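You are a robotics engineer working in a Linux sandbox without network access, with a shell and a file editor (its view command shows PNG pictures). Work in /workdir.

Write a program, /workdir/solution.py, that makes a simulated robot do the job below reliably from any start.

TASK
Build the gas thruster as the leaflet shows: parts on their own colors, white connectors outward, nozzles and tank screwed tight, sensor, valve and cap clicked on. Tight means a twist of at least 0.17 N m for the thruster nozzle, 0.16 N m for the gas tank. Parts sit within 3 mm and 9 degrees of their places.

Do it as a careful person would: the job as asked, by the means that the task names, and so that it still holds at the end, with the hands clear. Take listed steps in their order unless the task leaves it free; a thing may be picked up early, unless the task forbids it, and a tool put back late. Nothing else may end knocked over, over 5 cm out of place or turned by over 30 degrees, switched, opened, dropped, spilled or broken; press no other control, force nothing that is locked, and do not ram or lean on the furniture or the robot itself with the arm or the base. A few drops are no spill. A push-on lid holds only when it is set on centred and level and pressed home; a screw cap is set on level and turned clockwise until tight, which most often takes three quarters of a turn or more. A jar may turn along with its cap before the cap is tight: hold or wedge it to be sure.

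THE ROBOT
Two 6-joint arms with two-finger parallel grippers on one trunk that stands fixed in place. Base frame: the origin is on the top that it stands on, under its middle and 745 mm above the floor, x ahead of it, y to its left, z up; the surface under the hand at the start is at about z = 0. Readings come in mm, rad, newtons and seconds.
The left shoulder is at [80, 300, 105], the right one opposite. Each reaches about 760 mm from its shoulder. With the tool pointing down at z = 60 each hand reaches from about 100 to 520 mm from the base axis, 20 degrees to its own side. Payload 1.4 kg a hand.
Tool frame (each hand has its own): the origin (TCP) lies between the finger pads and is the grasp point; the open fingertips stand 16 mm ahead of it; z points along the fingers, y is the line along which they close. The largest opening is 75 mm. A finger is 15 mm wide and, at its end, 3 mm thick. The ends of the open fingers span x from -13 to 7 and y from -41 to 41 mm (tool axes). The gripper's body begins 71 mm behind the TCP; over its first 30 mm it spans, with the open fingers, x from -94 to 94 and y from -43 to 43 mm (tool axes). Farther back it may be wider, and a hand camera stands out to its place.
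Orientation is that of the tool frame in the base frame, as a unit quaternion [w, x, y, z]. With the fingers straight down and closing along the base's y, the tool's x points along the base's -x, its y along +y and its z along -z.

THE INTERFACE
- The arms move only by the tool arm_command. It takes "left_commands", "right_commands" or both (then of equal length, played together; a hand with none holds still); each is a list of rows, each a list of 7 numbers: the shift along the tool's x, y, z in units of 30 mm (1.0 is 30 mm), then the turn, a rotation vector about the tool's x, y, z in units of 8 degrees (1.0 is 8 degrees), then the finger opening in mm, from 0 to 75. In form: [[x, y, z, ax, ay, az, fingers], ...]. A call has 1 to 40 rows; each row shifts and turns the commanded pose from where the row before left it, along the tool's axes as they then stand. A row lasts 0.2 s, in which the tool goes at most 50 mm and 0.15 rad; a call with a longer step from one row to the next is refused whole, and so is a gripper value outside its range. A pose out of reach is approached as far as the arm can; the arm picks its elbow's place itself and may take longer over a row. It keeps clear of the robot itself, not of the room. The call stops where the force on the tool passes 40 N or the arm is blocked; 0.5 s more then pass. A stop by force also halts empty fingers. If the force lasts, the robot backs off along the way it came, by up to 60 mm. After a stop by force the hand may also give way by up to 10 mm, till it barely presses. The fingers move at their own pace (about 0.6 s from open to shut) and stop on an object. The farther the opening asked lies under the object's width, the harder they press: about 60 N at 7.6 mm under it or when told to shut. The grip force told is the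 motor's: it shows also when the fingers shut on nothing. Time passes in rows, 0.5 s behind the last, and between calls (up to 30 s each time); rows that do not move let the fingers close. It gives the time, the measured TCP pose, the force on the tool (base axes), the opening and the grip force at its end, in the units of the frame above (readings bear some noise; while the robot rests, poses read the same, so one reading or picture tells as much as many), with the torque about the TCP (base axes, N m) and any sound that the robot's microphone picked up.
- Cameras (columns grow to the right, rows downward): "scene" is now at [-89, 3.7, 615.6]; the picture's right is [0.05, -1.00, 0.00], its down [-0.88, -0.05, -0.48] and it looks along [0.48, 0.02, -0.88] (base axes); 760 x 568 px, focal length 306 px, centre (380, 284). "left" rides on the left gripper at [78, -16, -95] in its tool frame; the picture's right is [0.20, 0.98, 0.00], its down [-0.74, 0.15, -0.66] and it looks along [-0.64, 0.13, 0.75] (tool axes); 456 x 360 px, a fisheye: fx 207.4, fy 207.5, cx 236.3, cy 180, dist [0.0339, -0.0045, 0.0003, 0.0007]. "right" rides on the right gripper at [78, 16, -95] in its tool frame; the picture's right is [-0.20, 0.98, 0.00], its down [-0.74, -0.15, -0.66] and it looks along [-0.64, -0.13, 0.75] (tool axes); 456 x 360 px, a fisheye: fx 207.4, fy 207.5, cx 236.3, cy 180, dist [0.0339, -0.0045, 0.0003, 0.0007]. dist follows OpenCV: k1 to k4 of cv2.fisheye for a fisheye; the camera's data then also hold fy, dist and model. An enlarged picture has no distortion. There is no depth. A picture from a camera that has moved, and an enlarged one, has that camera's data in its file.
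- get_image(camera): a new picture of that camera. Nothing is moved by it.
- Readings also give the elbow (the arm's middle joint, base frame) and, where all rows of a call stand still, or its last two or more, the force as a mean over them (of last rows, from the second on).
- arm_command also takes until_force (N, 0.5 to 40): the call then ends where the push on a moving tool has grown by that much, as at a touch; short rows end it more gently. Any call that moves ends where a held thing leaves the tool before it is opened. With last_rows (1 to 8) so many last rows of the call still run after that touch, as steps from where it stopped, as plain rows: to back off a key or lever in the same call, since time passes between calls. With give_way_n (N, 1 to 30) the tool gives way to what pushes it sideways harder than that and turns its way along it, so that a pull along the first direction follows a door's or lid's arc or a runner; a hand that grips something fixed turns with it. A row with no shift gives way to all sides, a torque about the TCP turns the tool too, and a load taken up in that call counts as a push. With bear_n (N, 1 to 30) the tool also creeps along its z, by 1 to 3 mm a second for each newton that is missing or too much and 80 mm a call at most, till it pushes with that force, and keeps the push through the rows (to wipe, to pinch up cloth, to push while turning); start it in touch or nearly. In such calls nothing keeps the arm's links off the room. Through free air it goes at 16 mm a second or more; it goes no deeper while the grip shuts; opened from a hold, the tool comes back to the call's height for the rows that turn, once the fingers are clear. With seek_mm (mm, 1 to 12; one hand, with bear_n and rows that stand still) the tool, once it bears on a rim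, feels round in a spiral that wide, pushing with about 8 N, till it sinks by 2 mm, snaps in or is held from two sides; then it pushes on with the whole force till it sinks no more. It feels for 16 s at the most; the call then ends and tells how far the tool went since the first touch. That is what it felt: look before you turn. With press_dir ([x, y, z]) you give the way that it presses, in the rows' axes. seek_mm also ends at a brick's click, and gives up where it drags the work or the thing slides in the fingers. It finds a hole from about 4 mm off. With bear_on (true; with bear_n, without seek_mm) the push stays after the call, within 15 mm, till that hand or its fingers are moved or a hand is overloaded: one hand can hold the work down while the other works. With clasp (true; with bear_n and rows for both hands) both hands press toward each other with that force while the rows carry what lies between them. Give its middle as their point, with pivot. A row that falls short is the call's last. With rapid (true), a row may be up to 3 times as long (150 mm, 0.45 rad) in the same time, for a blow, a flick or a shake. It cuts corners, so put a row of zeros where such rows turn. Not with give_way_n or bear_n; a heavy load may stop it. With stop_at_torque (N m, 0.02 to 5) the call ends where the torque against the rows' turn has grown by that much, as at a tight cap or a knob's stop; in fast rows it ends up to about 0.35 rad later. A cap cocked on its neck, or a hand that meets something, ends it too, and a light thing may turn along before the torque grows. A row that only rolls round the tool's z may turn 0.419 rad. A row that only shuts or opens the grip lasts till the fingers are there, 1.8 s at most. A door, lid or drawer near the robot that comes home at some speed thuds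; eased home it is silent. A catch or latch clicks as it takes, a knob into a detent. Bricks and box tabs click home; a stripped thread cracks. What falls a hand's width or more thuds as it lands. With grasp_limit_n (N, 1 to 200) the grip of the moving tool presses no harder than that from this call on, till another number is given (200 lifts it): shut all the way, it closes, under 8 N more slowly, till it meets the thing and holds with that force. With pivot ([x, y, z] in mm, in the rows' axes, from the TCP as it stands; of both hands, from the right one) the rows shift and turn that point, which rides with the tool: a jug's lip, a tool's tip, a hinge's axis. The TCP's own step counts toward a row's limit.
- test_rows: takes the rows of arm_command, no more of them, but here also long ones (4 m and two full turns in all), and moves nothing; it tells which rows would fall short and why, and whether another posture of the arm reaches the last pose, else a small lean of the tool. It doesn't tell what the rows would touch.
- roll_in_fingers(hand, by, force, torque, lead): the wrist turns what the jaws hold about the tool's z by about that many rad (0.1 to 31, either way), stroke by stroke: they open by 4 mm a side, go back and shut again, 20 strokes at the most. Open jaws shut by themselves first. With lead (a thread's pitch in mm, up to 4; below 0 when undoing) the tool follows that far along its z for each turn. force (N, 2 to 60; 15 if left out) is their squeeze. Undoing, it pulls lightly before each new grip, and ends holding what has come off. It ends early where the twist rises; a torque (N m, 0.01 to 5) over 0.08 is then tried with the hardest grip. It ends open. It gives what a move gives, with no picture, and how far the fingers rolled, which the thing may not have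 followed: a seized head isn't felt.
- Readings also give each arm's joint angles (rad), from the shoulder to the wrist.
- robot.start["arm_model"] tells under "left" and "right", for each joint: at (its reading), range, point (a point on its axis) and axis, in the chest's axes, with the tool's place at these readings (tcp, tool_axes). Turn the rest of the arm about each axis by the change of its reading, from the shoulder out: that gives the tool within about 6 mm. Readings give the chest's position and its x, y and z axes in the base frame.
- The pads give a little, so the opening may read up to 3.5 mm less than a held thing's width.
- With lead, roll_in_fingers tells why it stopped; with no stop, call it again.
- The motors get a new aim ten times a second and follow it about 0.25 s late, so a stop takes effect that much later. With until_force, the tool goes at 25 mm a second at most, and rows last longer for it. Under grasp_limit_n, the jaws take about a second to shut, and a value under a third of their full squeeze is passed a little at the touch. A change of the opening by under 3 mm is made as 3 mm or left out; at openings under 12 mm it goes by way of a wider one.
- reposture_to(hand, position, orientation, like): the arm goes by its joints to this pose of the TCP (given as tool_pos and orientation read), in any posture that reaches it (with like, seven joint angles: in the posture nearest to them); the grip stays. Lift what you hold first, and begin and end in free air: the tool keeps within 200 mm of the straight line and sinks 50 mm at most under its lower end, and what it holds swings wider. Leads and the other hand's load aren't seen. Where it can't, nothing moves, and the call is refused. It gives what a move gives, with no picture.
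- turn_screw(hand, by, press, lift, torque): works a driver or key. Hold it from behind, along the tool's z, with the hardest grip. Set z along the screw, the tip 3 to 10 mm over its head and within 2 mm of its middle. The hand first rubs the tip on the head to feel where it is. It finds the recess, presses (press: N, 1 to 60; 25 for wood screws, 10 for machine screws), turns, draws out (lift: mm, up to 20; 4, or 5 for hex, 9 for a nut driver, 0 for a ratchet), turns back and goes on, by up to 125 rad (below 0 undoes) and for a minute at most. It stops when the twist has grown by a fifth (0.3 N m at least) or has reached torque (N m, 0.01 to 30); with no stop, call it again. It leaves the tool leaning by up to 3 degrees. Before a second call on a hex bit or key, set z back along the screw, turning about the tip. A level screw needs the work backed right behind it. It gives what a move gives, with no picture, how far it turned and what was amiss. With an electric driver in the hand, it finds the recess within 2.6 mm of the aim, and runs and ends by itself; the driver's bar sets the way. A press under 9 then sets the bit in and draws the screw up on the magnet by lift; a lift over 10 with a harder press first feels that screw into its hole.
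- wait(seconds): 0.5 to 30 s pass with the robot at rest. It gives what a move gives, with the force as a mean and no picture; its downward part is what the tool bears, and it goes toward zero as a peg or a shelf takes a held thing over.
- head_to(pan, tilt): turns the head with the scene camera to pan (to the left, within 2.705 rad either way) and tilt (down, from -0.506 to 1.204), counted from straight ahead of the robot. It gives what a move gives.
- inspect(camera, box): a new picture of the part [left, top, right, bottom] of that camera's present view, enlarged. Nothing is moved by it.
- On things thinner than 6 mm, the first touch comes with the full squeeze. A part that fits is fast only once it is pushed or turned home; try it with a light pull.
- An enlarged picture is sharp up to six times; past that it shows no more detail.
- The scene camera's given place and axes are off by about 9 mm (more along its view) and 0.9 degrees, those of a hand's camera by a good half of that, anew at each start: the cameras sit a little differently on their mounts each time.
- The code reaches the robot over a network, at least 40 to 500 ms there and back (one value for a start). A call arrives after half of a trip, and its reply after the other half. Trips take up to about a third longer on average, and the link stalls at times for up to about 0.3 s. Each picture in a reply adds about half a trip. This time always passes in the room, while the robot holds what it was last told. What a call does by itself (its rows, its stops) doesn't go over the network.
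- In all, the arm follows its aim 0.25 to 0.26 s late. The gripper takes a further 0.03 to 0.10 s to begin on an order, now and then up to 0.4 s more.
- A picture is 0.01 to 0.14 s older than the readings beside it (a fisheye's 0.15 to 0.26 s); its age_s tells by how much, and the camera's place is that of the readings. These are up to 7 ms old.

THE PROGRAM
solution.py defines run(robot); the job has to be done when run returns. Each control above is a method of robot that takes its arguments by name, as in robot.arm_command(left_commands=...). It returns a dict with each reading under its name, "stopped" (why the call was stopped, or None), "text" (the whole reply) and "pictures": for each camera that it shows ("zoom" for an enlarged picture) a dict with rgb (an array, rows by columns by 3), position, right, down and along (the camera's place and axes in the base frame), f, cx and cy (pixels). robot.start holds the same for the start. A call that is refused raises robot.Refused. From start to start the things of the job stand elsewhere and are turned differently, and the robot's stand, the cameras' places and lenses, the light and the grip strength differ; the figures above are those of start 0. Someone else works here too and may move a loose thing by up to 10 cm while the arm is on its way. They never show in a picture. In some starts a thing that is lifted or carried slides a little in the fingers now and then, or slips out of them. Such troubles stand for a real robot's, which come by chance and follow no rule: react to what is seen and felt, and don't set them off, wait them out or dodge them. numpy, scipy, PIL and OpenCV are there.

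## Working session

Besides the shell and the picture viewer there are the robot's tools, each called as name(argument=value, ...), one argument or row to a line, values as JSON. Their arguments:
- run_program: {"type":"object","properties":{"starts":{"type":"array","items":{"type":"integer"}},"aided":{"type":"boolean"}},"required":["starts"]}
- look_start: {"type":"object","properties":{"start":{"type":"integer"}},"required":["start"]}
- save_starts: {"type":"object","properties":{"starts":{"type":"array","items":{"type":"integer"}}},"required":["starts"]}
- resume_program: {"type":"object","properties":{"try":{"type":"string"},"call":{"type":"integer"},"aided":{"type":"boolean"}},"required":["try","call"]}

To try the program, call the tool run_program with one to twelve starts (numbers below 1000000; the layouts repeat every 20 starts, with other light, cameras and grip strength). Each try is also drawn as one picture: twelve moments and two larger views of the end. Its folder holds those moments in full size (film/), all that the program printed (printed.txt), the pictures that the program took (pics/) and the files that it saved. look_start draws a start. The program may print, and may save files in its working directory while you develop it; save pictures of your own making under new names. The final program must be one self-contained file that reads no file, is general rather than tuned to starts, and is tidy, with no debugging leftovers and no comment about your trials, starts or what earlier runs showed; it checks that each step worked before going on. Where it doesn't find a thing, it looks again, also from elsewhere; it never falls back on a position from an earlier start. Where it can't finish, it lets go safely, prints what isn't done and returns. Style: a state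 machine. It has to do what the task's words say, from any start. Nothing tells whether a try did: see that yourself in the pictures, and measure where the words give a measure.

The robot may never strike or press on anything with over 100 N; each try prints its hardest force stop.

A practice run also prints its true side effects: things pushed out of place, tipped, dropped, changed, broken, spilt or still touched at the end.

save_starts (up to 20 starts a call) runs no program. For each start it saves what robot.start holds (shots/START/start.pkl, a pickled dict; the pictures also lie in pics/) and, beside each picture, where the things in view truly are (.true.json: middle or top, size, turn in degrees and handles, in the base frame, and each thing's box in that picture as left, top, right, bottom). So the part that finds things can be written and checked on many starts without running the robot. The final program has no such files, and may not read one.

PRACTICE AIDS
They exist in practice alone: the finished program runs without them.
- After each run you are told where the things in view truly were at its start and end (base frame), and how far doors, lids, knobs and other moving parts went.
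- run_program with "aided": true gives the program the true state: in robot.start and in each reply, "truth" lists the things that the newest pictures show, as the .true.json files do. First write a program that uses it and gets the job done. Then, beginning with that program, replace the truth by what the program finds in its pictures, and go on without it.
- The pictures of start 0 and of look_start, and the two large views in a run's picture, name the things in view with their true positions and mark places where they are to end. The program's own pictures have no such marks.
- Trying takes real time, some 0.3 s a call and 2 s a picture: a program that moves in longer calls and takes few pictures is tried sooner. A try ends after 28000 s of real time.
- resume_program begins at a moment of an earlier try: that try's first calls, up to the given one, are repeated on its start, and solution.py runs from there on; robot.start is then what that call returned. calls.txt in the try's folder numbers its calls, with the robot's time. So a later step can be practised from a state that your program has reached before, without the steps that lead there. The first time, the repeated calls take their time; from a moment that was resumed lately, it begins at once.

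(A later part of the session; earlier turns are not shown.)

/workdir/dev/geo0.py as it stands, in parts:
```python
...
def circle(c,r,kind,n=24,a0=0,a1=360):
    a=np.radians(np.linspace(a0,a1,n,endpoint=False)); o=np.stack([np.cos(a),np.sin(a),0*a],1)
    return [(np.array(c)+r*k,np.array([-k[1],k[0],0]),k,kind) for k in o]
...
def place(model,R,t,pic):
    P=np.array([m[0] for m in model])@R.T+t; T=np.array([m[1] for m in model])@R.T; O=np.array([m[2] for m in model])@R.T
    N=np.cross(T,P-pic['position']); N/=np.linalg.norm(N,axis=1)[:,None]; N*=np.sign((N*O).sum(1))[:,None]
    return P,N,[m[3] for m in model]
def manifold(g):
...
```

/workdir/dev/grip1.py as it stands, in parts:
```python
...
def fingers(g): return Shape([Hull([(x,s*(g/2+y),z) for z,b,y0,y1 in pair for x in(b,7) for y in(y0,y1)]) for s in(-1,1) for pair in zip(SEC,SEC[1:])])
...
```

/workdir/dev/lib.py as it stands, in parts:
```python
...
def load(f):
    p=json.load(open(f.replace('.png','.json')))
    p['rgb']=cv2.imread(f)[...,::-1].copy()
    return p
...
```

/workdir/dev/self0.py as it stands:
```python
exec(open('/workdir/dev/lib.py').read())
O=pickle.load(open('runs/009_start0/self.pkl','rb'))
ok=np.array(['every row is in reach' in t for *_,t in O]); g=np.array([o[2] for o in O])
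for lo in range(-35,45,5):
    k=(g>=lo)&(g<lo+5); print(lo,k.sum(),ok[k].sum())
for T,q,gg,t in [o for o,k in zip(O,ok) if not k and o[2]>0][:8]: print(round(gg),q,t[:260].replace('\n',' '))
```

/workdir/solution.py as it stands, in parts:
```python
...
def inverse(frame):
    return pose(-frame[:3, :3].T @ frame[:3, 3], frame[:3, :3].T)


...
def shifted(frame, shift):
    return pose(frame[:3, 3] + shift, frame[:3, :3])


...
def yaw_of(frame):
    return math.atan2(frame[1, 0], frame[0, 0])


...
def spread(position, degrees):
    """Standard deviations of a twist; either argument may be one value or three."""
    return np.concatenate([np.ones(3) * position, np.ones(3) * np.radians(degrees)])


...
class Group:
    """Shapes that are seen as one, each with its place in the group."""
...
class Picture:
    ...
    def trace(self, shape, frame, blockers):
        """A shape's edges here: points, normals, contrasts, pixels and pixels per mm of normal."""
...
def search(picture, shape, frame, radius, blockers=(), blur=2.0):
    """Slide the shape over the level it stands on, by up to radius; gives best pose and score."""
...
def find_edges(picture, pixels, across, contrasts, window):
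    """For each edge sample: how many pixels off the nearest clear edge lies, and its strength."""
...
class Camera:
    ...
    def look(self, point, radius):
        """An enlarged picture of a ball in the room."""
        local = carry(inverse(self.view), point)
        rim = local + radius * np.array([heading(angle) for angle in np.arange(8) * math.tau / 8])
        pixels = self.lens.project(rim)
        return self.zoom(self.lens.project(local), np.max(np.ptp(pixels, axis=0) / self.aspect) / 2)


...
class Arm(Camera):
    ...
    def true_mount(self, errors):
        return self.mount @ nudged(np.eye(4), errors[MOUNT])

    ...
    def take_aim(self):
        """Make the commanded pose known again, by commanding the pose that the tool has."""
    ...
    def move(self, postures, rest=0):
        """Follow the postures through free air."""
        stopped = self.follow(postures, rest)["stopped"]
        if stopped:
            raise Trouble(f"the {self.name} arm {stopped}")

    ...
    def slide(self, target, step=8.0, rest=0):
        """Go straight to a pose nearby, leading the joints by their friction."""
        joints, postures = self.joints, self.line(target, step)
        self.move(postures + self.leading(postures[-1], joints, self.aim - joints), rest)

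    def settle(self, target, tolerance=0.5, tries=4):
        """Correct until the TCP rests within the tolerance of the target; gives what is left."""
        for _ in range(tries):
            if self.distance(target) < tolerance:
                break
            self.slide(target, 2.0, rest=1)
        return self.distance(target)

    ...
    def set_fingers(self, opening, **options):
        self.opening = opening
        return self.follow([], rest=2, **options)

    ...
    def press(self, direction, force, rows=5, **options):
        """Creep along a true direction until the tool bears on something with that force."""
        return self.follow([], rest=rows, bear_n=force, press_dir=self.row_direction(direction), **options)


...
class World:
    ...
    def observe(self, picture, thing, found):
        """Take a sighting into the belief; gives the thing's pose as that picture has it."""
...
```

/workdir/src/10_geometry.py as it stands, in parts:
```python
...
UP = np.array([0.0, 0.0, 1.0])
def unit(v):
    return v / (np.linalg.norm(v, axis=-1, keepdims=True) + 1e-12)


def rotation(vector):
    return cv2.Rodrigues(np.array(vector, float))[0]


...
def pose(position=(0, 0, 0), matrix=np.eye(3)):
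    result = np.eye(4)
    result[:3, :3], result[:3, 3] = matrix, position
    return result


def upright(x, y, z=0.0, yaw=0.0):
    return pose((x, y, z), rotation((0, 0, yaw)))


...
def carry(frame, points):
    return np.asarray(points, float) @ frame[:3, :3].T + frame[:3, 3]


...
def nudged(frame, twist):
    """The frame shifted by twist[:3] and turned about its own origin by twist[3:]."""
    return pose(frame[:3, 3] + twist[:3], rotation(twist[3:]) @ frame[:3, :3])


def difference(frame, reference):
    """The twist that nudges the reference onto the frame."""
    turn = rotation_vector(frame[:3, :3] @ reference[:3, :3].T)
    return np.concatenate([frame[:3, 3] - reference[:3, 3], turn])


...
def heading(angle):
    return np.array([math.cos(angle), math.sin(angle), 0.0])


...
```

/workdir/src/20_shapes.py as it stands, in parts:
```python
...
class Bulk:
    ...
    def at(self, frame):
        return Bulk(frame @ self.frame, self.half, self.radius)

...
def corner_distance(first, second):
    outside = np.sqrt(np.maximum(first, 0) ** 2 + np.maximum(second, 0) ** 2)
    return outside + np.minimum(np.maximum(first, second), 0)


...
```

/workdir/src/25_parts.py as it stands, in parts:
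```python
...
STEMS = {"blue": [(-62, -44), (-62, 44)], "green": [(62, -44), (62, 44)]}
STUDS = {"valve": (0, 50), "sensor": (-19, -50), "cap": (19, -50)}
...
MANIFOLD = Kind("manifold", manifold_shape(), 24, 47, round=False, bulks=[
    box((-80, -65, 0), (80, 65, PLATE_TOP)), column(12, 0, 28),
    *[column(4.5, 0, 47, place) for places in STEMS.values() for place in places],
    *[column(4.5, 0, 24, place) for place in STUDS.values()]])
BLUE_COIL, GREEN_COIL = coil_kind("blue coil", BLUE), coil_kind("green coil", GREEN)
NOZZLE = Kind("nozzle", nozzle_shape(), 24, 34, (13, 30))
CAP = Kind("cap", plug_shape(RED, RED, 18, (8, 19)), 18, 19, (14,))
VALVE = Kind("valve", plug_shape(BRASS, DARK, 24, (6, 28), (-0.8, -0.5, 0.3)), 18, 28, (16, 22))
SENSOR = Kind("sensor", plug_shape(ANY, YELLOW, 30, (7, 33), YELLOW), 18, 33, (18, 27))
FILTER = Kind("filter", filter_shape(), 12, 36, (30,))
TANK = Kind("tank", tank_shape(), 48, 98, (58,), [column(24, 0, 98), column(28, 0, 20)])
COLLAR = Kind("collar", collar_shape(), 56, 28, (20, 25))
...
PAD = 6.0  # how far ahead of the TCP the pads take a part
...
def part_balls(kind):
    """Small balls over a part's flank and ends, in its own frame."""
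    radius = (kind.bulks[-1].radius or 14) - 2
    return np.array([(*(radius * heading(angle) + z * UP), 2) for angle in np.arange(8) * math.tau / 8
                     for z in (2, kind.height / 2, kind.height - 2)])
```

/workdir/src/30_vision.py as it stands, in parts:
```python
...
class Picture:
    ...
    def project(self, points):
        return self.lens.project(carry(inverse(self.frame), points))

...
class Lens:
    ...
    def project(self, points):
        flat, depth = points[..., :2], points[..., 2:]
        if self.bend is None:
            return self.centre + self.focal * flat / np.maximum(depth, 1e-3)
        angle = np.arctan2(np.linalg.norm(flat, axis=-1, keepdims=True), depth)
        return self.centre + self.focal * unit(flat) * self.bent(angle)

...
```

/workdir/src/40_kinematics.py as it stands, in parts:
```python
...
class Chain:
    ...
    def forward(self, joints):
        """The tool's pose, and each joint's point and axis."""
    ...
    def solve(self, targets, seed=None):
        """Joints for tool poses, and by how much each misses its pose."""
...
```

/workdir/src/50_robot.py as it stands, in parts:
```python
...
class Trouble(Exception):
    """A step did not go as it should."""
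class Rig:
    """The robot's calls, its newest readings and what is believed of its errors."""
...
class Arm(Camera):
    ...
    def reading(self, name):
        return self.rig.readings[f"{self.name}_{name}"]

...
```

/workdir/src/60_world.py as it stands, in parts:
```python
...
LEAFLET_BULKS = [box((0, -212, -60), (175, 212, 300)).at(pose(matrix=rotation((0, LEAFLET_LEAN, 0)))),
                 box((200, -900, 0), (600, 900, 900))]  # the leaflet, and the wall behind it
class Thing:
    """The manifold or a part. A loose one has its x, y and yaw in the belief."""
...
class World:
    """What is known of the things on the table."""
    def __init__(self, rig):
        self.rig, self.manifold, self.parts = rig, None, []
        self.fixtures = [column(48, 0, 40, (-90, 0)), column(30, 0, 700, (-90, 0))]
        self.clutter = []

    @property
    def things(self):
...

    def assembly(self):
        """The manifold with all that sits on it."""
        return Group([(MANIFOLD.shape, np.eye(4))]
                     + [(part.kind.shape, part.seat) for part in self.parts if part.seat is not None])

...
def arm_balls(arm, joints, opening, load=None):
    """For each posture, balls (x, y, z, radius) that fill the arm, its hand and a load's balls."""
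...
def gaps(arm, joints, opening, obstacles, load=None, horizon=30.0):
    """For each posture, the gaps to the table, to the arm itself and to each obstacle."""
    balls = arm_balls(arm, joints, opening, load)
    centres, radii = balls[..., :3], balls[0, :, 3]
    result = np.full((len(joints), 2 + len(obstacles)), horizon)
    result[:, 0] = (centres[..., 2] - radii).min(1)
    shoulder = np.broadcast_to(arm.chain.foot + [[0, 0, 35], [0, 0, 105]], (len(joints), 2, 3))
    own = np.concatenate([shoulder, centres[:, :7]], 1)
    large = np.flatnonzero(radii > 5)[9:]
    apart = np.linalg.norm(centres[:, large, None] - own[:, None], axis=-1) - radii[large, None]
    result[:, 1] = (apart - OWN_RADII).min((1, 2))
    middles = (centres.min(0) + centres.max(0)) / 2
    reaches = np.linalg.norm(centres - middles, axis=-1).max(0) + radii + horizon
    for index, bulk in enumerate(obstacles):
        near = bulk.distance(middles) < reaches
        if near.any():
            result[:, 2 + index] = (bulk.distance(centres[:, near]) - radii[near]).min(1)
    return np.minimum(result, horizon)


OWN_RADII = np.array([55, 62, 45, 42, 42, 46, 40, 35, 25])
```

```bash
cd /workdir; cat >> dev/self0.py <<'EOF'
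class R: start=pickle.load(open('shots/0/start.pkl','rb'))
rig=Rig(R); arm=rig.arms[1]; rig.belief.mean[:]=0
Q=np.array([o[1] for o in O]); Bl=arm_balls(arm,Q,30)
print('---')
for i in np.argsort(g):
    if g[i]<-12 or g[i]>24 or (ok[i] and g[i]>6): continue
    b=Bl[i]; own=np.vstack([arm.chain.foot+[[0,0,35],[0,0,105]],b[:7,:3]]); large=np.flatnonzero(b[:,3]>5)[9:]
    d=np.linalg.norm(b[large,None,:3]-own,axis=-1)-b[large,3:]-OWN_RADII; a,c=np.unravel_index(d.argmin(),d.shape)
    rel=lambda p:(round(np.hypot(*(p-arm.chain.foot)[:2])),round(p[2]))
    print(ok[i],round(d.min()),'ball',large[a]-len(b),'own',c,'cam',rel(b[-1,:3]),'tcp',rel(O[i][0][:3,3]),Q[i][1:],O[i][3].split('short by')[-1][:9] if not ok[i] else '')
EOF
python3 dev/self0.py | sed -n '/---/,$p'
```

```text
---
True -12 ball -1 own 2 cam (83, 173) tcp (111, 39) [ 0.13  2.28  1.25  1.68 -0.19] 
True -11 ball -1 own 3 cam (6, 229) tcp (93, 124) [-0.53  2.22  1.46  1.57 -0.17] 
False -10 ball -1 own 1 cam (49, 159) tcp (129, 54) [-0.36  2.4   1.1   1.57  0.05]  12.0 mm 
True -10 ball -1 own 2 cam (33, 211) tcp (122, 106) [-0.42  2.23  1.33  1.57 -0.18] 
False -10 ball -9 own 1 cam (119, 195) tcp (94, 60) [-0.33  2.57  1.3   1.22  0.68]  32.0 mm 
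True -9 ball -1 own 2 cam (61, 201) tcp (120, 77) [-0.17  2.25  1.31  1.64 -0.25] 
True -7 ball -1 own 1 cam (29, 175) tcp (138, 128) [-0.84  2.34  1.18  1.33 -0.45] 
False -7 ball -1 own 1 cam (70, 73) tcp (199, 26) [-0.58  2.67  0.54  1.46 -0.19]  21.0 mm 
True -8 ball -1 own 1 cam (54, 157) tcp (103, 145) [-1.12  2.35  1.43  2.22  0.86] 
False -6 ball -1 own 1 cam (59, 155) tcp (137, 50) [-0.32  2.39  1.07  1.57  0.08]  4.0 mm a
True -6 ball -1 own 2 cam (73, 180) tcp (129, 56) [-0.08  2.26  1.22  1.58 -0.03] 
False -3 ball -1 own 1 cam (79, 103) tcp (212, 91) [-0.8   2.59  0.63  1.24 -0.35]  6.0 mm a
True -5 ball -1 own 1 cam (69, 141) tcp (92, 37) [-0.54  2.57  1.11  1.57  0.4 ] 
False -3 ball -1 own 1 cam (58, 160) tcp (138, 55) [-0.32  2.38  1.09  1.57  0.06]  4.0 mm a
True -3 ball -1 own 1 cam (74, 136) tcp (163, 32) [-0.19  2.38  0.95  1.57 -0.22] 
True -3 ball -1 own 2 cam (25, 209) tcp (138, 131) [-0.6   2.21  1.28  1.52 -0.2 ] 
True -1 ball -1 own 2 cam (63, 175) tcp (152, 70) [-0.28  2.28  1.13  1.57 -0.14] 
False 0 ball -1 own 0 cam (76, 33) tcp (180, 21) [-0.81  2.84  0.57  0.97 -0.76]  46.0 mm 
True 1 ball -1 own 1 cam (63, 161) tcp (174, 82) [-0.46  2.33  1.01  1.51 -0.24] 
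False 1 ball -1 own 0 cam (76, 43) tcp (159, 31) [-1.07  2.85  0.72  2.07  0.58]  16.0 mm 
True -1 ball -1 own 3 cam (57, 230) tcp (116, 106) [-0.19  2.15  1.44  1.61 -0.16] 
True 2 ball -1 own 2 cam (49, 183) tcp (162, 104) [-0.51  2.27  1.12  1.53 -0.16] 
True 3 ball -1 own 1 cam (71, 154) tcp (191, 107) [-0.63  2.36  0.94  1.34 -0.41] 
True 1 ball -1 own 2 cam (21, 202) tcp (118, 189) [-1.08  2.2   1.25  1.43 -0.15] 
True 2 ball -1 own 2 cam (60, 189) tcp (138, 84) [-0.36  2.28  1.22  1.57 -0.4 ] 
True 0 ball -1 own 3 cam (49, 235) tcp (91, 111) [-0.29  2.21  1.49  1.54  0.1 ] 
True 1 ball -1 own 3 cam (27, 243) tcp (98, 138) [-0.51  2.15  1.5   1.57 -0.33] 
True 4 ball -1 own 1 cam (58, 170) tcp (171, 157) [-0.85  2.31  1.08  1.03 -0.65] 
True 3 ball -1 own 3 cam (26, 250) tcp (115, 146) [-0.43  2.08  1.49  1.57 -0.17] 
True 5 ball -1 own 1 cam (86, 85) tcp (191, 38) [-0.63  2.64  0.63  1.72  0.27] 
True 4 ball -1 own 1 cam (76, 147) tcp (181, 68) [-0.42  2.37  0.95  1.47 -0.39] 
True 5 ball -1 own 3 cam (39, 228) tcp (91, 181) [-0.93  2.11  1.47  1.38 -0.34] 
True 4 ball -1 own 3 cam (12, 234) tcp (111, 155) [-0.67  2.13  1.43  1.5  -0.26] 
True 5 ball -1 own 1 cam (73, 155) tcp (161, 50) [-0.22  2.32  1.04  1.57 -0.08] 
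False 5 ball -56 own 1 cam (153, 211) tcp (94, 106) [-0.72  2.36  1.5   1.57  1.31]  19.0 mm 
True 6 ball -1 own 2 cam (91, 184) tcp (150, 60) [-0.01  2.18  1.23  1.61 -0.13] 
True 7 ball -1 own 1 cam (90, 105) tcp (220, 93) [-0.81  2.59  0.57  1.65  0.08] 
True 6 ball -1 own 2 cam (96, 189) tcp (108, 55) [0.09 2.24 1.32 1.49 0.14] 
False 8 ball -7 own 1 cam (110, 133) tcp (113, 28) [-0.53  2.6   1.07  1.57 -1.  ]  19.0 mm 
True 7 ball -1 own 2 cam (12, 196) tcp (143, 184) [-1.01  2.23  1.14  1.47 -0.1 ] 
True 6 ball -1 own 2 cam (92, 181) tcp (149, 57) [-0.01  2.19  1.22  1.58 -0.05] 
True 6 ball -1 own 2 cam (81, 147) tcp (140, 23) [-0.    2.33  1.06  1.64 -0.27] 
True 8 ball -1 own 2 cam (74, 189) tcp (163, 85) [-0.24  2.2   1.18  1.57 -0.08] 
True 9 ball -1 own 1 cam (76, 158) tcp (200, 146) [-0.79  2.36  0.9   1.13 -0.49] 
True 8 ball -1 own 1 cam (76, 155) tcp (129, 50) [-0.36  2.42  1.08  1.57  0.31] 
False 9 ball -30 own 1 cam (149, 190) tcp (110, 85) [-0.69  2.43  1.39  1.57 -1.47]  11.0 mm 
False 9 ball -9 own 1 cam (159, 158) tcp (121, 34) [-0.45  2.61  1.1   1.34  1.08]  12.0 mm 
False 9 ball -1 own 2 cam (82, 172) tcp (103, 37) [-0.08  2.49  1.18  1.86 -0.53]  8.0 mm a
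False 15 ball -7 own 1 cam (124, 126) tcp (121, 79) [-0.66  2.45  1.34  1.05 -1.56]  10.0 mm 
False 19 ball -80 own 1 cam (121, 200) tcp (100, 121) [-0.72  2.28  1.45  1.8   1.03]  3.0 mm a
False 20 ball -21 own 1 cam (163, 179) tcp (125, 74) [-0.62  2.45  1.31  1.57 -1.54]  4.0 mm a
False 23 ball -23 own 1 cam (106, 173) tcp (119, 68) [-0.52  2.43  1.23  1.57 -0.93]  4.0 mm a
```

```bash
cd /workdir; python3 - <<'EOF'
s=open('src/60_world.py').read()
s=s.replace('''    result[:, 1] = (apart - OWN_RADII).min((1, 2))
''','''    body = centres[:, -6] - arm.chain.foot
    result[:, 1] = np.minimum((apart - OWN_RADII).min((1, 2)),
                              corner_distance(np.hypot(body[:, 0], body[:, 1]) - 148, body[:, 2] - 270))
''').replace("OWN_RADII = np.array([55, 62,","OWN_RADII = np.array([62, 63,")
open('src/60_world.py','w').write(s)
EOF
cat > src/80_planning.py <<'EOF'
# ---------------------------------------------------------------- planning

TOOL_DOWN = pose(matrix=np.diag([-1.0, 1.0, -1.0]))
SPINS = 24  # ways round a round part that are tried
TILTS = (0, 12, 24, 36, 44, 50, -12, -24, -34)  # degrees; above 0 the camera sinks
TRANSIT = np.array([0.0, -0.1, 1.6, 1.05, math.pi / 2, 0.0])


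@dataclass(frozen=True)
class Grasp:
    """The tool at a part: at what height, leaning how far, and from which side (degrees)."""
    kind: Kind
    level: float
    tilt: float
    spin: float

    @property
    def across(self):
        """Whether the fingers close on a coil's connector."""
        return not self.kind.round and self.spin % 180 != 0

    @property
    def width(self):
        return 33 if self.across else self.kind.width

    @property
    def frame(self):
        return (upright(4.5 * self.across, 0, self.level, math.radians(self.spin)) @ TOOL_DOWN
                @ pose(matrix=rotation((0, -math.radians(self.tilt), 0))) @ pose((0, 0, -PAD)))

    @property
    def family(self):
        """Grasps of one family hold a part alike."""
        return self.level, self.tilt, 0 if self.kind.round else self.spin


@dataclass
class Hold:
    """An arm's way to hold a part where it stands, lies or sits."""
    arm: Arm
    grasp: Grasp
    place: np.ndarray
    cost: float
    stroke: float = 0.0  # how far the part can be turned clockwise from there

    @property
    def tool(self):
        return self.place @ self.grasp.frame


def all_grasps(kind, tilts, levels):
    spins = range(0, 360, 360 // SPINS if kind.round else 90)
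    return [Grasp(kind, level, tilt, spin) for level in levels for tilt in tilts for spin in spins]


def retreat(tool, place, kind):
    """The shift that takes the fingers from a part on the table to well clear of it."""
    top = carry(place, [(0, 0, 0), (0, 0, kind.height)])[:, 2].max() + kind.width / 2 * (place[2, 2] < 0.7)
    return 8 * UP - tool[:3, 2] * min(top - tool[2, 3] + 26, 70)


def find_holds(world, thing, place, grasps, entry=None, strokes=False):
    """The best hold of each arm and family. With an entry, the part comes from so far above."""
    tools = np.array([place @ grasp.frame for grasp in grasps])
    level = np.flatnonzero((np.abs(tools[:, 2, 1]) < 0.15) & (tools[:, 2, 2] < -0.45))
    ways = np.array([entry * UP if entry else retreat(tool, place, thing.kind) for tool in tools])
    holds = {}
    for arm in world.rig.arms:
        costs = np.full(len(grasps), np.inf)
        if len(level) and np.linalg.norm(place[:3, 3] - arm.chain.foot) < 780:
            opening = max(grasps[index].width for index in level) + (8 if entry else 12)
            costs[level] = rate_ways(arm, tools[level], ways[level], opening, world.obstacles(arm, [thing]))
        for index in np.flatnonzero(np.isfinite(costs)):
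            grasp, stroke = grasps[index], 0
            cost = costs[index] + (abs(grasp.tilt) / (12 if entry else 30)) ** 1.5 + 2 * grasp.across
            cost += 0.5 * (grasp.level != thing.kind.levels[0])
            if strokes:
                ahead = costs[index - index % SPINS + (index - np.arange(1, 11)) % SPINS]
                stroke = int(np.argmin(np.append(ahead < STROKE_COST, False)))
                cost += 12 / (stroke + 0.1) + np.mean(ahead[:stroke]) / 2 if stroke > 1 else np.inf
            key = (arm, grasp.family)
            if cost < (holds[key].cost if key in holds else np.inf):
                holds[key] = Hold(arm, grasp, place, cost, stroke * math.tau / SPINS)
    return holds


STROKE_COST = 5.0


def rate_ways(arm, tools, ways, opening, obstacles):
    """What it costs to move the tool from each pose along its way; infinite where it cannot."""
    costs, live = np.zeros(len(tools)), np.arange(len(tools))
    for part in (0, 1, 0.5):
        poses = tools[live].copy()
        poses[:, :3, 3] += part * ways[live]
        joints, room = arm.solve(poses)
        live, joints, room = live[room > 0.07], joints[room > 0.07], room[room > 0.07]
        if len(live) == 0:
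            break
        gap = gaps(arm, joints, opening, obstacles)
        cost = 0.08 / room + 0.3 * np.maximum(1.1 - joints[:, 2], 0) / (joints[:, 2] - 0.2) * 4
        cost += 3 * np.exp(-np.maximum(gap[:, 1:], 0) / 5).sum(1) + 0.05 * joints[:, 5] ** 2
        costs[live] = np.maximum(costs[live], cost)
        live = live[gap.min(1) > 1.5]
    result = np.full(len(tools), np.inf)
    result[live] = costs[live]
    return result


def rows_between(arm, first, last):
    """Postures from one to the other, close enough for a row each, easing in and out."""
    probes = first + np.linspace(0, 1, 9)[:, None] * (last - first)
    tools = arm.chain.forward(probes)[0]
    twists = np.array([difference(after, before) for before, after in zip(tools, tools[1:])])
    rows = 8 * max(np.linalg.norm(twists[:, :3], axis=1).max() / 38,
                   np.linalg.norm(twists[:, 3:], axis=1).max() / 0.135, 0.01)
    speeds = np.array([0.5, *np.ones(max(0, math.ceil(rows) - 1)), 0.5])
    return first + (np.cumsum(speeds) / speeds.sum())[:, None] * (last - first)


def escapes(arm, joints):
    """Postures that lie higher and nearer to the arm's foot than this one."""
    tool = arm.forward(joints)[0]
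    outward = unit((tool[:3, 3] - arm.chain.foot) * (1, 1, 0))
    poses = [nudged(tool, np.concatenate([rise * UP - back * outward, lean * np.cross(outward, UP)]))
             for rise, back, lean in ((30, 0, 0), (65, 0, 0), (105, 0, 0), (40, 30, 0.1), (75, 40, 0.25),
                                      (120, 20, 0.4), (110, 110, 0.1), (70, 150, -0.15), (60, -40, 0))]
    postures, room = arm.solve(poses)
    raised = [[joints[0], shoulder, *TRANSIT[2:5], joints[5]] for shoulder in (-0.1, -0.45)]
    return [joints, *postures[room > 0.05], *np.array(raised)]


def plan_path(world, arm, goal, ignoring=()):
    """Postures, one a row, that take the arm and its load to the goal clear of everything."""
    obstacles, load = world.obstacles(arm, ignoring), None
    if arm.load:
        load = part_balls(arm.load.kind)
        load[:, :3] = carry(arm.grip, load[:, :3])
    opening = max(arm.opening, arm.reading("finger_gap"))
    start = arm.joints
    ends = arm.forward(np.array([start, goal]))[0][:, :3, 3]
    end_gaps = gaps(arm, np.array([start, goal]), opening, obstacles, load)

    def is_free(first, last, margin):
        postures = rows_between(arm, first, last)
        postures = np.vstack([postures, (postures + np.vstack([first, postures[:-1]])) / 2])
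        away = np.linalg.norm(arm.forward(postures)[0][:, None, :3, 3] - ends, axis=-1)
        needed = np.minimum((end_gaps - 1.5 + away[..., None] / 8).min(1), margin)
        needed[:, 1] = np.minimum(needed[:, 1], 4)
        return (gaps(arm, postures, opening, obstacles, load) >= needed).all()

    for margin in (18, 9):
        if is_free(start, goal, margin):
            return rows_between(arm, start, goal)
        outs = [way for way in escapes(arm, start) if is_free(start, way, margin)]
        ins = [way for way in escapes(arm, goal) if is_free(way, goal, margin)]
        routes = [[start, out, back, goal] for out in outs for back in ins]
        for route in sorted(routes, key=lambda stops: np.abs(np.diff(stops, axis=0)[:, :5]).sum()):
            if is_free(route[1], route[2], margin):
                return np.vstack([rows_between(arm, first, last) for first, last in zip(route, route[1:])
                                  if first is not last])
    raise Trouble(f"the {arm.name} arm finds no clear way")


def viewpoints(world, arm, count):
    """Postures, as unlike each other as may be, from which the hand's camera sees the manifold."""
    centre = world.manifold.centre
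    toward = centre - arm.chain.foot
    poses = []
    for turn, reach, tilt, lean, roll in itertools.product(
            (-0.6, -0.3, 0, 0.3, 0.6), (190, 260, 330, 400, 470), (0, 0.35, 0.7), (-0.3, 0, 0.3),
            (-1.5, -0.7, 0, 0.7, 1.5)):
        bearing = math.atan2(toward[1], toward[0]) + turn
        frame = upright(*(arm.chain.foot + reach * heading(bearing))[:2], 135, bearing) @ TOOL_DOWN
        poses.append(frame @ pose(matrix=rotation((0, -tilt, 0)) @ rotation((lean, 0, 0)) @ rotation((0, 0, roll))))
    poses = np.array(poses)
    cameras = poses @ arm.mount
    local = np.einsum("nij,ni->nj", cameras[:, :3, :3], centre - cameras[:, :3, 3])
    distance, pixels = np.linalg.norm(local, axis=1), arm.lens.project(local)
    rim = 207 * 75 / distance
    seen = (np.abs(pixels[:, 0] - 236) + rim < 170) & (pixels[:, 1] - rim > 20) & (pixels[:, 1] + rim < 205)
    seen &= world.covers(poses[:, :3, 3], 40)
    joints, room = arm.solve(poses[seen])
    joints, distance = joints[room > 0.1], distance[seen][room > 0.1]
    clear = gaps(arm, joints, arm.opening, world.obstacles(arm), horizon=40)
    clear = (clear[:, 2:].min(1) > 30) & (clear[:, 1] > 10)
    joints, distance = joints[clear], distance[clear]
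    joints = joints[distance < max(330, np.sort(distance)[:25].max())]
    chosen = [joints[np.argmin(distance[distance < max(330, np.sort(distance)[:25].max())])]]
    while len(chosen) < count:
        apart = np.linalg.norm((joints[:, None] - chosen) * (2, 1, 1, 1, 2, 0.7), axis=-1).min(1)
        chosen.append(joints[np.argmax(apart)])
    return [chosen[0], *sorted(chosen[1:], key=lambda posture: posture[5])]


EOF
python3 - <<'EOF'
s=open('/workdir/src/60_world.py').read()
s=s.replace('''    def assembly(self):''','''    def covers(self, points, margin):
        """Which points lie over the stretch of table between the arms and the kit, or within margin."""
        corners = [arm.chain.foot for arm in self.rig.arms] + self.seen + [thing.centre for thing in self.things]
        planes = ConvexHull(np.array(corners)[:, :2]).equations
        return (points[:, :2] @ planes[:, :2].T + planes[:, 2]).max(1) < margin

    def assembly(self):''').replace("        self.clutter = []\n","        self.clutter = []\n        self.seen = []  # points where parts have stood\n")
open('/workdir/src/60_world.py','w').write(s)
EOF
cat > dev/aid.py <<'EOF'

# ======== dev only
np.set_printoptions(precision=2,suppress=True,linewidth=170)
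TRUE={'thruster manifold':MANIFOLD,'blue valve coil':BLUE_COIL,'green valve coil':GREEN_COIL,'bronze filter':FILTER,'heater collar':COLLAR,'thruster nozzle':NOZZLE,'gas tank':TANK,'pressure sensor':SENSOR,'relief valve':VALVE,'fill port cap':CAP}
def true_frame(t):
    a=np.radians(t['yaw']); c=np.array(t['centre'],float)
    if 'coil' in t['name']: c=c-4.5*heading(a)
    return upright(c[0],c[1],t['foot_top_z'][0],a)
def fill_world(world,truth):
    for t in truth:
        if t['name'] in TRUE:
            th=Thing(world,TRUE[t['name']],true_frame(t),1.0)
            if th.kind is MANIFOLD: world.manifold=th
            else: world.parts.append(th); world.seen.append(th.centre)
        if t['name']=='leaflet' and t['size'][0]>400 and abs(t['centre'][1])<500 and t['centre'][0]>300:
            a=np.radians(t['yaw']+90); F=upright(*(np.array(t['centre'])-96.5*heading(a))[:2],0,a)
            world.fixtures+=[b.at(F) for b in LEAFLET_BULKS]
EOF
cat > dev/p0.py <<'EOF'
exec(open('/workdir/dev/lib.py').read()); exec(open('/workdir/dev/aid.py').read())
import time
def offline(s):
    class R: start=pickle.load(open(f'shots/{s}/start.pkl','rb'))
    rig=Rig(R); w=World(rig); T=json.load(open(f'shots/{s}/pics/000_scene.true.json'))['things']
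    fill_world(w,T); return w
def park_offline(w):
    for a in w.rig.arms:
        q=np.array([a.joints[0],-.4,1.9,1.2,np.pi/2,0]); T=a.chain.forward(q)[0]; x,y,z,ww=Rotation.from_matrix(T[:3,:3]).as_quat()
        w.rig.readings={**w.rig.readings,a.name+'_tool_pos':T[:3,3],a.name+'_orientation':[ww,x,y,z],a.name+'_joint angles':np.insert(q,2,0)}
SEATS=[(k,upright(x,y,14,0 if x>0 else np.pi),42) for k,c in((BLUE_COIL,'blue'),(GREEN_COIL,'green')) for x,y in STEMS[c]]
SEATS+=[(NOZZLE,upright(x,y,38),20) for c in STEMS for x,y in STEMS[c]]
SEATS+=[(k,upright(*STUDS[k.name],14),20) for k in(CAP,VALVE,SENSOR)]+[(FILTER,upright(0,0,14),25),(TANK,upright(0,0,14),45),(COLLAR,upright(0,0,34),86)]
if __name__=='__main__':
  for s in range(20):
    w=offline(s); park_offline(w); t=time.time(); out=[]; pk=[]
    for p in w.parts:
        H=find_holds(w,p,p.frame,all_grasps(p.kind,TILTS,p.kind.levels))
        if H: h=min(H.values(),key=lambda h:h.cost); pk.append(f'{h.arm.name[0]}{h.grasp.tilt}'+(f'({h.cost:.0f})' if h.cost>4 else ''))
        else: pk.append('NONE:'+p.kind.name)
    for k,seat,entry in SEATS:
        p=next((p for p in w.parts if p.kind is k and p.seat is None),None)
        if p is None: p=Thing(w,k,upright(900,0)); w.parts.append(p)
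        H=find_holds(w,p,w.manifold.frame@seat,all_grasps(k,(0,12,24,36,-12,-24),k.levels[:1]),entry,k in(NOZZLE,TANK)); p.seat=seat
        if H: h=min(H.values(),key=lambda h:h.cost); out.append(f'{h.arm.name[0]}{h.grasp.tilt}'+(f'/{np.degrees(h.stroke):.0f}' if h.stroke else '')+f'({h.cost:.0f})')
        else: out.append('NONE')
    print(s,'%.1fs'%(time.time()-t),len(w.fixtures),*out); print('      pick',*pk)
EOF
python3 dev/p0.py
```

```text
0 1.6s 4 l0(2) l0(2) l0(2) l12(3) l0/150(5) l0/135(5) r0/150(5) r12/135(6) r0(3) l0(2) l0(2) l0(2) l12/150(3) l0(2)
      pick l0 l0 l24 r0 l0 r0 l0 l0 r0 r0 r0 l12 l0 r0
1 1.5s 2 r0(2) r0(2) r0(2) r0(2) r0/150(4) r0/150(4) r12/150(6) r0/150(5) r0(3) r0(2) r0(2) r0(2) r0/150(3) r0(2)
      pick r-12 r0 r0 r0 r0 r0 r12 l0 r0 r0 r24 l0 r0 r0
2 1.7s 4 l0(2) l0(2) l0(2) l0(2) l0/120(5) l0/150(5) r0/150(4) r0/150(5) r0(3) l0(2) l0(2) l0(2) l0/150(2) l0(2)
      pick l12 l0 l0 l0 l0 r0 l12 l0 l0 l0 r24 l0 l0 l0
3 1.3s 2 r0(2) r12(3) r0(2) r0(2) r0/150(5) r0/135(5) r0/150(5) r0/150(4) r0(3) r0(2) r0(4) r0(2) r0/150(2) r0(2)
      pick r-34 r0 r24 r0 r0 r12 l0 r0 r12 r12 l0 r0 r0
4 1.5s 4 r0(2) r0(2) r0(2) r0(2) r-12/150(6) r0/150(5) r0/150(5) r0/150(5) r0(5) r0(2) r0(2) r0(2) r0/150(2) r0(2)
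      pick r0 r0 r12 r0 r0 r44 r0 r0 l12 r50 r12 r0 r0 r0
5 1.6s 4 r0(2) r0(2) r0(2) r0(2) r0/150(5) r0/150(5) r0/150(4) r0/150(4) r0(3) r0(3) r0(2) r0(2) r0/150(2) r0(2)
      pick l0 r0 r24 r0 r0 r36 r12 r0 r0 r0 r12 r12 l0 r0
6 1.5s 4 l0(2) l0(2) l0(2) l0(2) r0/150(5) l0/150(5) l0/150(4) l0/150(5) l0(3) l0(2) r0(2) l0(2) l0/150(2) l0(2)
      pick l0 l0 l44 r0 l0 r0 l0 l0 l0 l0 r12 l0 r0
7 1.5s 4 l0(2) l0(2) l12(3) l0(2) l0/150(4) l0/135(5) l12/135(6) l0/150(5) l0(3) l0(2) l0(2) l0(2) l0/150(3) l0(2)
      pick l0 l0 l0 l0 l0 r0 l0 l0 l0 l0 l24 l12 l0 l0
8 1.4s 4 r0(2) r0(2) r0(2) r0(2) r0/150(5) r0/150(5) r0/150(5) r0/150(5) r0(3) r0(2) r0(3) r0(2) r0/150(2) r0(2)
      pick l0 r0 r12 r12 r0 r44 r0 r0 r12 r0 r24 r0 l0 r0
9 1.5s 4 r0(2) r0(2) r0(2) r0(2) r0/150(5) r0/150(5) r0/150(5) r12/135(6) r0(4) r0(2) r0(2) r0(2) r0/150(3) r0(3)
      pick r0 l12 r0 r12 r0 r12 l0 r0 r24 r36 r50(4) r0 r0 r24
10 1.6s 4 l0(2) l0(2) l-12(4) l0(2) l0/120(5) l0/135(5) l-12/60(9) l0/150(4) l0(3) l0(2) l0(4) l0(2) l0/150(2) l0(2)
      pick l50(4) l0 l0 r0 l0 r0 l12 l0 r0 r0 l12 l12 l36 l0
11 1.6s 4 r0(2) r0(2) r0(2) r0(2) r0/150(5) r0/150(5) r0/150(5) r0/150(5) r0(3) r0(2) r0(2) r0(2) r0/150(3) r12(3)
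      pick r0 r-12 r12 r0 r0 r12 l0 r12 r12 r0 r44 l0 l0 r0
12 1.5s 4 l0(2) l0(2) l0(2) l0(2) l0/135(5) l0/150(5) l0/150(4) l0/150(4) l0(3) l0(2) l0(4) l0(2) l0/150(3) l0(2)
      pick l44 l0 r0 r0 l0 l0 l0 l0 r0 r0 r0 l0 l0 l12
13 1.3s 4 r0(2) r0(2) r24(5) r12(4) r0/135(5) r0/150(5) r24/90(9) r12/75(8) r0(4) r0(2) r0(3) r0(2) r12/105(4) r12(3)
      pick r0 r0 r24 NONE:green coil l0 NONE:collar r0 r0 r0 r12 r44 r0 r12 r0
14 1.7s 4 r0(2) r0(2) r0(2) r0(2) r0/150(5) r0/150(5) r0/150(5) r0/135(5) r0(3) r0(2) r0(2) r0(2) r0/150(3) r0(2)
      pick l0 r12 r0 r12 r0 r12 l0 r0 r0 r0 r36 r0 r0 l0
15 1.4s 4 r0(2) r0(2) r0(2) r12(3) r0/135(5) r0/150(5) r0/135(5) r0/150(5) r0(4) r0(2) r0(2) r0(2) r0/150(2) r0(2)
      pick r0 r0 r44(5) r12 r0 r36 l0 r0 r0 r0 r12 r0 l12 r36
16 1.5s 4 r0(2) r12(3) r0(2) r0(2) r0/135(5) r12/120(6) r0/135(5) r0/150(5) r0(3) r0(2) l12(4) r0(2) r12/150(3) r0(2)
      pick r12 l0 r36 r36 r0 r-12 r0 r0 r0 r0 r24 r0 l0
17 1.4s 4 r0(2) r12(4) r0(2) r0(2) r0/150(5) r12/105(7) r0/150(5) r0/150(5) r0(3) r0(3) r0(3) r0(2) r12/135(4) r12(3)
      pick r0 r-12 r36 r36 l0 r12 l-12 r0 r24 r50(4) r0 r0 r0 r36
18 1.4s 4 r12(3) r24(5) r0(2) r0(2) r12/105(6) r24/90(9) r0/150(5) r12/150(6) r0(3) r0(3) r0(4) r0(2) r12/90(5) r24(5)
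      pick r24 r0 r0 r36(5) r0 r24 r0 l0 r0 r0 r50(6) r12 r0 r36
19 1.3s 4 r0(2) r0(2) r12(3) r0(2) r0/150(5) r0/150(4) r12/135(6) r0/135(5) r0(3) r0(2) r0(2) r0(2) r12/150(3) r0(2)
      pick r0 r0 r0 r0 r0 r24 r24 r0 r44 r12 l0 r0 r44
```

```bash
cd /workdir; cat > src/85_handling.py <<'EOF'
# ---------------------------------------------------------------- handling

class Lost(Trouble):
    """A thing is not where it was believed to be."""


def travel(world, arm, tool, ignoring=()):
    """Take the tool to a pose by a clear way."""
    joints, room = arm.solve([tool])
    if room[0] < 0:
        raise Trouble(f"the {arm.name} arm cannot reach that far")
    go(world, arm, joints[0], ignoring)


def go(world, arm, posture, ignoring=()):
    if not arm.aim_known:
        arm.take_aim()
    arm.move(plan_path(world, arm, posture, ignoring), rest=2)


def sight(world, picture, thing, radius, tilt=1.0):
    """Fit a thing within radius of where it is believed to be; None if it isn't there."""
    shape = world.assembly() if thing is world.manifold else thing.kind.shape
    blockers, frame, best = world.blockers(picture, thing), thing.frame, None
    turns = (0,) if thing.kind.round or radius < 12 else (0, 0.06, -0.06, 0.15, -0.15)
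    for turn in turns:
        start, _ = search(picture, shape, nudged(frame, np.array([0, 0, 0, 0, 0, turn])), radius, blockers, 3.0)
        deviation = spread((radius, radius, 1 + 3 * tilt), (tilt, tilt, 0.01 if thing.kind.round else 5))
        found = fit([picture], shape, start, deviation, blockers, (14, 10, 7, 5, 3, 3))
        best = found if best is None or found.count > best.count else best
        if best.support > 0.75:
            break
    return best if best.support > 0.5 and best.count >= 25 else None


def check(world, arm, thing, radius=8.0, tilt=0.5):
    """Look at a thing with a hand's camera; gives its pose as seen from there."""
    size = 105 if thing is world.manifold else 0.75 * max(thing.kind.height, thing.kind.width)
    picture = arm.look(thing.centre, size + radius)
    found = sight(world, picture, thing, radius, tilt)
    frame = found and world.observe(picture, thing, found)
    if frame is None:
        raise Lost(f"the {thing.kind.name} is not where it was")
    return frame


def calibrate(world, arm):
    """Learn an arm's errors from looks at the manifold."""
    seen = 0
    for posture in viewpoints(world, arm, 8):
        try:
            go(world, arm, posture)
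            check(world, arm, world.manifold, *((40, 4) if seen < 1 else (20, 2)))
            seen += 1
        except Trouble:
            continue
    return seen


def check_load(world, arm):
    """Measure how the load sits in the fingers."""
    part, tool = arm.load, arm.tool
    picture = arm.look(part.centre, 0.7 * max(part.kind.height, part.kind.width) + 3)
    picture.frame = arm.true_mount(arm.errors)
    blockers = [(shape, inverse(tool) @ frame) for shape, frame in arm.blockers()]
    centre = pose((0, 0, part.kind.height / 2))
    found = fit([picture], Group([(part.kind.shape, inverse(centre))]), arm.grip @ centre,
                spread((1.5, 0.7, 1.5), (1, 3, 0.01 if part.kind.round else 1.5)), blockers,
                (16, 12, 8, 5, 3, 3))
    if found.support < 0.45:
        raise Lost(f"the {part.kind.name} is not in the fingers as it was")
    arm.grip = found.frame @ inverse(centre)


def pick(world, part, hold):
    """Grip a part that stands on the table and lift it clear."""
    arm, grasp = hold.arm, hold.grasp
    arm.opening = min(75, grasp.width + 12)
    way = retreat(hold.tool, hold.place, part.kind)
    travel(world, arm, shifted(hold.tool, way))
    check(world, arm, part)
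    tool = part.frame @ grasp.frame
    if arm.distance(shifted(tool, way)) > 3:
        arm.slide(shifted(tool, way))
    arm.slide(shifted(tool, 0.3 * way))
    arm.slide(tool, 4.0, rest=1)
    arm.settle(tool, 0.8, 3)
    arm.set_fingers(0)
    if not grasp.width - 5 < arm.reading("finger_gap") < grasp.width + 2:
        raise Lost(f"the fingers did not close on the {part.kind.name}")
    grip = inverse(arm.tool) @ part.frame
    arm.load, arm.grip = part, shifted(grip, (0, -carry(grip, grasp.frame[:3, 3] * (grasp.across, grasp.across, 1))[1], 0))
    tool = arm.tool
    arm.slide(shifted(tool, 8 * UP), 4.0)
    arm.slide(shifted(tool, way), 12.0, rest=2)
    check_load(world, arm)


def align(world, arm, seat, height, place):
    """Bring the load's foot to a height above its seat on the manifold, which is seen at place."""
    return place @ seat @ pose(height * UP) @ inverse(arm.grip)


EOF
cat > dev/trace.py <<'EOF'

# ======== dev tracing
import pickle, time as _time
_LOG=open('log.txt','w'); _N=[0]; _RIG=[None]
def say(*a):
    r=_RIG[0]; print('[%d %.0fs]'%(_N[0],r.readings['time_s'] if r else 0),*a,file=_LOG,flush=True)
_call=Rig.call
def _traced(self,name,**k):
    _RIG[0]=self; _N[0]+=1
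    r=_call(self,name,**k)
    if 'truth' in r: self.truth=r['truth']
    extra={a:b for a,b in r.items() if not a.startswith(('left','right','chest','head')) and a not in('pictures','truth','text','time_s','stopped')}
    if r.get('stopped') or extra or any(x in k for x in('bear_n','stop_at_torque','until_force')):
        say('   *',name,{a:b for a,b in k.items() if not a.endswith('commands')},r.get('stopped'),extra)
    self.last=r
    return r
Rig.call=_traced
def _overlay(pic,shape,frame,blockers,tag):
    im=np.clip(pic.rgb,0,255).astype(np.uint8).copy()
    P,N,C,u,st=pic.trace(shape,frame,blockers)
    if len(u):
        off,s=find_edges(pic,u,unit(st),C,3)
        for a,o,k in zip(u,off,s): cv2.circle(im,tuple(np.int32(a)),1,(255,0,255) if abs(o)<1.2 and k>.015 else (0,255,255),-1)
    cv2.putText(im,tag,(3,14),0,.5,(255,255,0),1)
    cv2.imwrite('o_%04d.jpg'%_N[0],im[...,::-1])
_fit=fit
def fit(pics,shape,frame,dev,blockers=(),*a,**k):
    f=_fit(pics,shape,frame,dev,blockers,*a,**k)
    if pics[0].camera.name!='scene': _overlay(pics[0],shape,f.frame,blockers,'%d s%.2f n%d'%(_N[0],f.support,f.count))
    fit.last=f
    return f
def tw(t): return np.r_[t[:3],np.degrees(t[3:])]
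_check=check
def check(world,arm,thing,*a,**k):
    b=thing.frame
    try: f=_check(world,arm,thing,*a,**k)
    except Trouble as e: say('check FAILED',thing.kind.name,e); raise
    say('check',arm.name,thing.kind.name,'s%.2f n%d'%(fit.last.support,fit.last.count),'moved',tw(difference(thing.frame,b))[[0,1,5]],'local',tw(difference(f,thing.frame))); return f
_check_load=check_load
def check_load(world,arm,*a,**k):
    g=arm.grip
    try: r=_check_load(world,arm,*a,**k)
    except Trouble as e: say('load FAILED',e); raise
    say('load',arm.load.kind.name,'s%.2f n%d'%(fit.last.support,fit.last.count),'gap',arm.reading('finger_gap'),'at',arm.grip[:3,3],'change',tw(difference(arm.grip,g))); return r
EOF
cat > dev/e8.py <<'EOF'

def state(arm,place,tag):
    F=inverse(place)@arm.tool@arm.grip
    say(tag,'foot',F[:3,3],'lean',np.degrees(F[:2,2]),'yaw %.1f'%np.degrees(yaw_of(F)),'F',arm.reading('wrist_force'),'T',arm.reading('wrist_torque'),'gap',arm.reading('finger_gap'))
def bring(world,kind,seat,entry,top,arm,strokes=False,tilts=(0,)):
    place=world.manifold.frame@seat; best=None
    for p in world.parts:
        if p.kind is not kind or p.seat is not None: continue
        G=all_grasps(kind,tilts,kind.levels[:1])
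        A=find_holds(world,p,p.frame,G); Bq=find_holds(world,p,place,G,entry,strokes)
        for k in A:
            if k in Bq and k[0] is arm and (best is None or A[k].cost+Bq[k].cost<best[0]): best=(A[k].cost+Bq[k].cost,p,A[k],Bq[k])
    if best is None: say('no way',kind.name); return None
    _,p,a,b=best; say('== ',kind.name,a.grasp.tilt,a.grasp.spin,b.grasp.spin,np.degrees(b.stroke))
    pick(world,p,a)
    if kind.round:
        seat=seat@upright(0,0,0,np.radians(b.grasp.spin-a.grasp.spin))
    travel(world,arm,align(world,arm,seat,entry,world.manifold.frame))
    M=check(world,arm,world.manifold,5,.3); check_load(world,arm)
    arm.slide(align(world,arm,seat,top+3,M),3.0,rest=1); state(arm,M@seat,'slid')
    left=arm.settle(align(world,arm,seat,top+2,M),0.4,5); state(arm,M@seat,'settled')
    return p,seat,M,b
def leave(world,arm,p,seat,M,up=45):
    arm.set_fingers(p.kind.width+8); state(arm,M@seat,'opened')
    arm.load=None; p.seat=seat; arm.take_aim()
    arm.slide(shifted(arm.tool,up*UP),8,rest=2)
    pic=arm.look(p.centre,.75*max(p.kind.height,p.kind.width)+8)
    f=fit([pic],p.kind.shape,p.frame,spread((2,2,6),(3,3,.01 if p.kind.round else 5)),world.blockers(pic,p),(24,16,10,7,5,3,3))
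    say('seen',f.support,tw(difference(f.frame,p.frame)),[ (t['centre'],t['yaw'],t['tilt'],t['foot_top_z']) for t in world.rig.truth if TRUE.get(t['name']) is p.kind and np.linalg.norm(np.array(t['centre'][:2])-p.centre[:2])<20])
def begin(robot,i):
    rig=Rig(robot); world=World(rig); fill_world(world,robot.start['truth'])
    for a in rig.arms:
        go(world,a,np.array([a.joints[0],-.4,1.9,1.2,np.pi/2,0]))
    arm=rig.arms[i]; say('calibrated',calibrate(world,arm))
    return rig,world,arm
EOF
cat > dev/e9.py <<'EOF'
def run(robot):
    rig,world,arm=begin(robot,0)
    for x,y in STEMS['blue']+STEMS['green']:
        r=bring(world,BLUE_COIL if x<0 else GREEN_COIL,upright(x,y,14,0 if x>0 else np.pi),42,33,arm,tilts=(0,12))
        if not r: continue
        p,seat,M,b=r
        arm.press(-UP,5,seek_mm=3); state(arm,M@seat,'sought'); say(rig.last['text'][-300:])
        arm.press(-UP,6); state(arm,M@seat,'pressed')
        leave(world,arm,p,seat,M)
    for kind in(CAP,VALVE,SENSOR):
        r=bring(world,kind,upright(*STUDS[kind.name],14),20,10,arm,tilts=(0,12))
        if not r: continue
        p,seat,M,b=r
        arm.press(-UP,5,seek_mm=3); state(arm,M@seat,'sought')
        for f in(10,16,24): arm.press(-UP,f,rows=8); state(arm,M@seat,'pressed %d'%f)
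        leave(world,arm,p,seat,M)
    r=bring(world,FILTER,upright(0,0,14),24,14,arm)
    p,seat,M,b=r
    arm.press(-UP,5,seek_mm=3); state(arm,M@seat,'sought')
    for f in(6,12): arm.press(-UP,f,rows=8); state(arm,M@seat,'pressed %d'%f)
    leave(world,arm,p,seat,M)
EOF
cat src/*.py dev/aid.py dev/trace.py dev/e8.py dev/e9.py > solution.py; python3 -c "import solution"; rm log.txt
```

```text
(no output)
```

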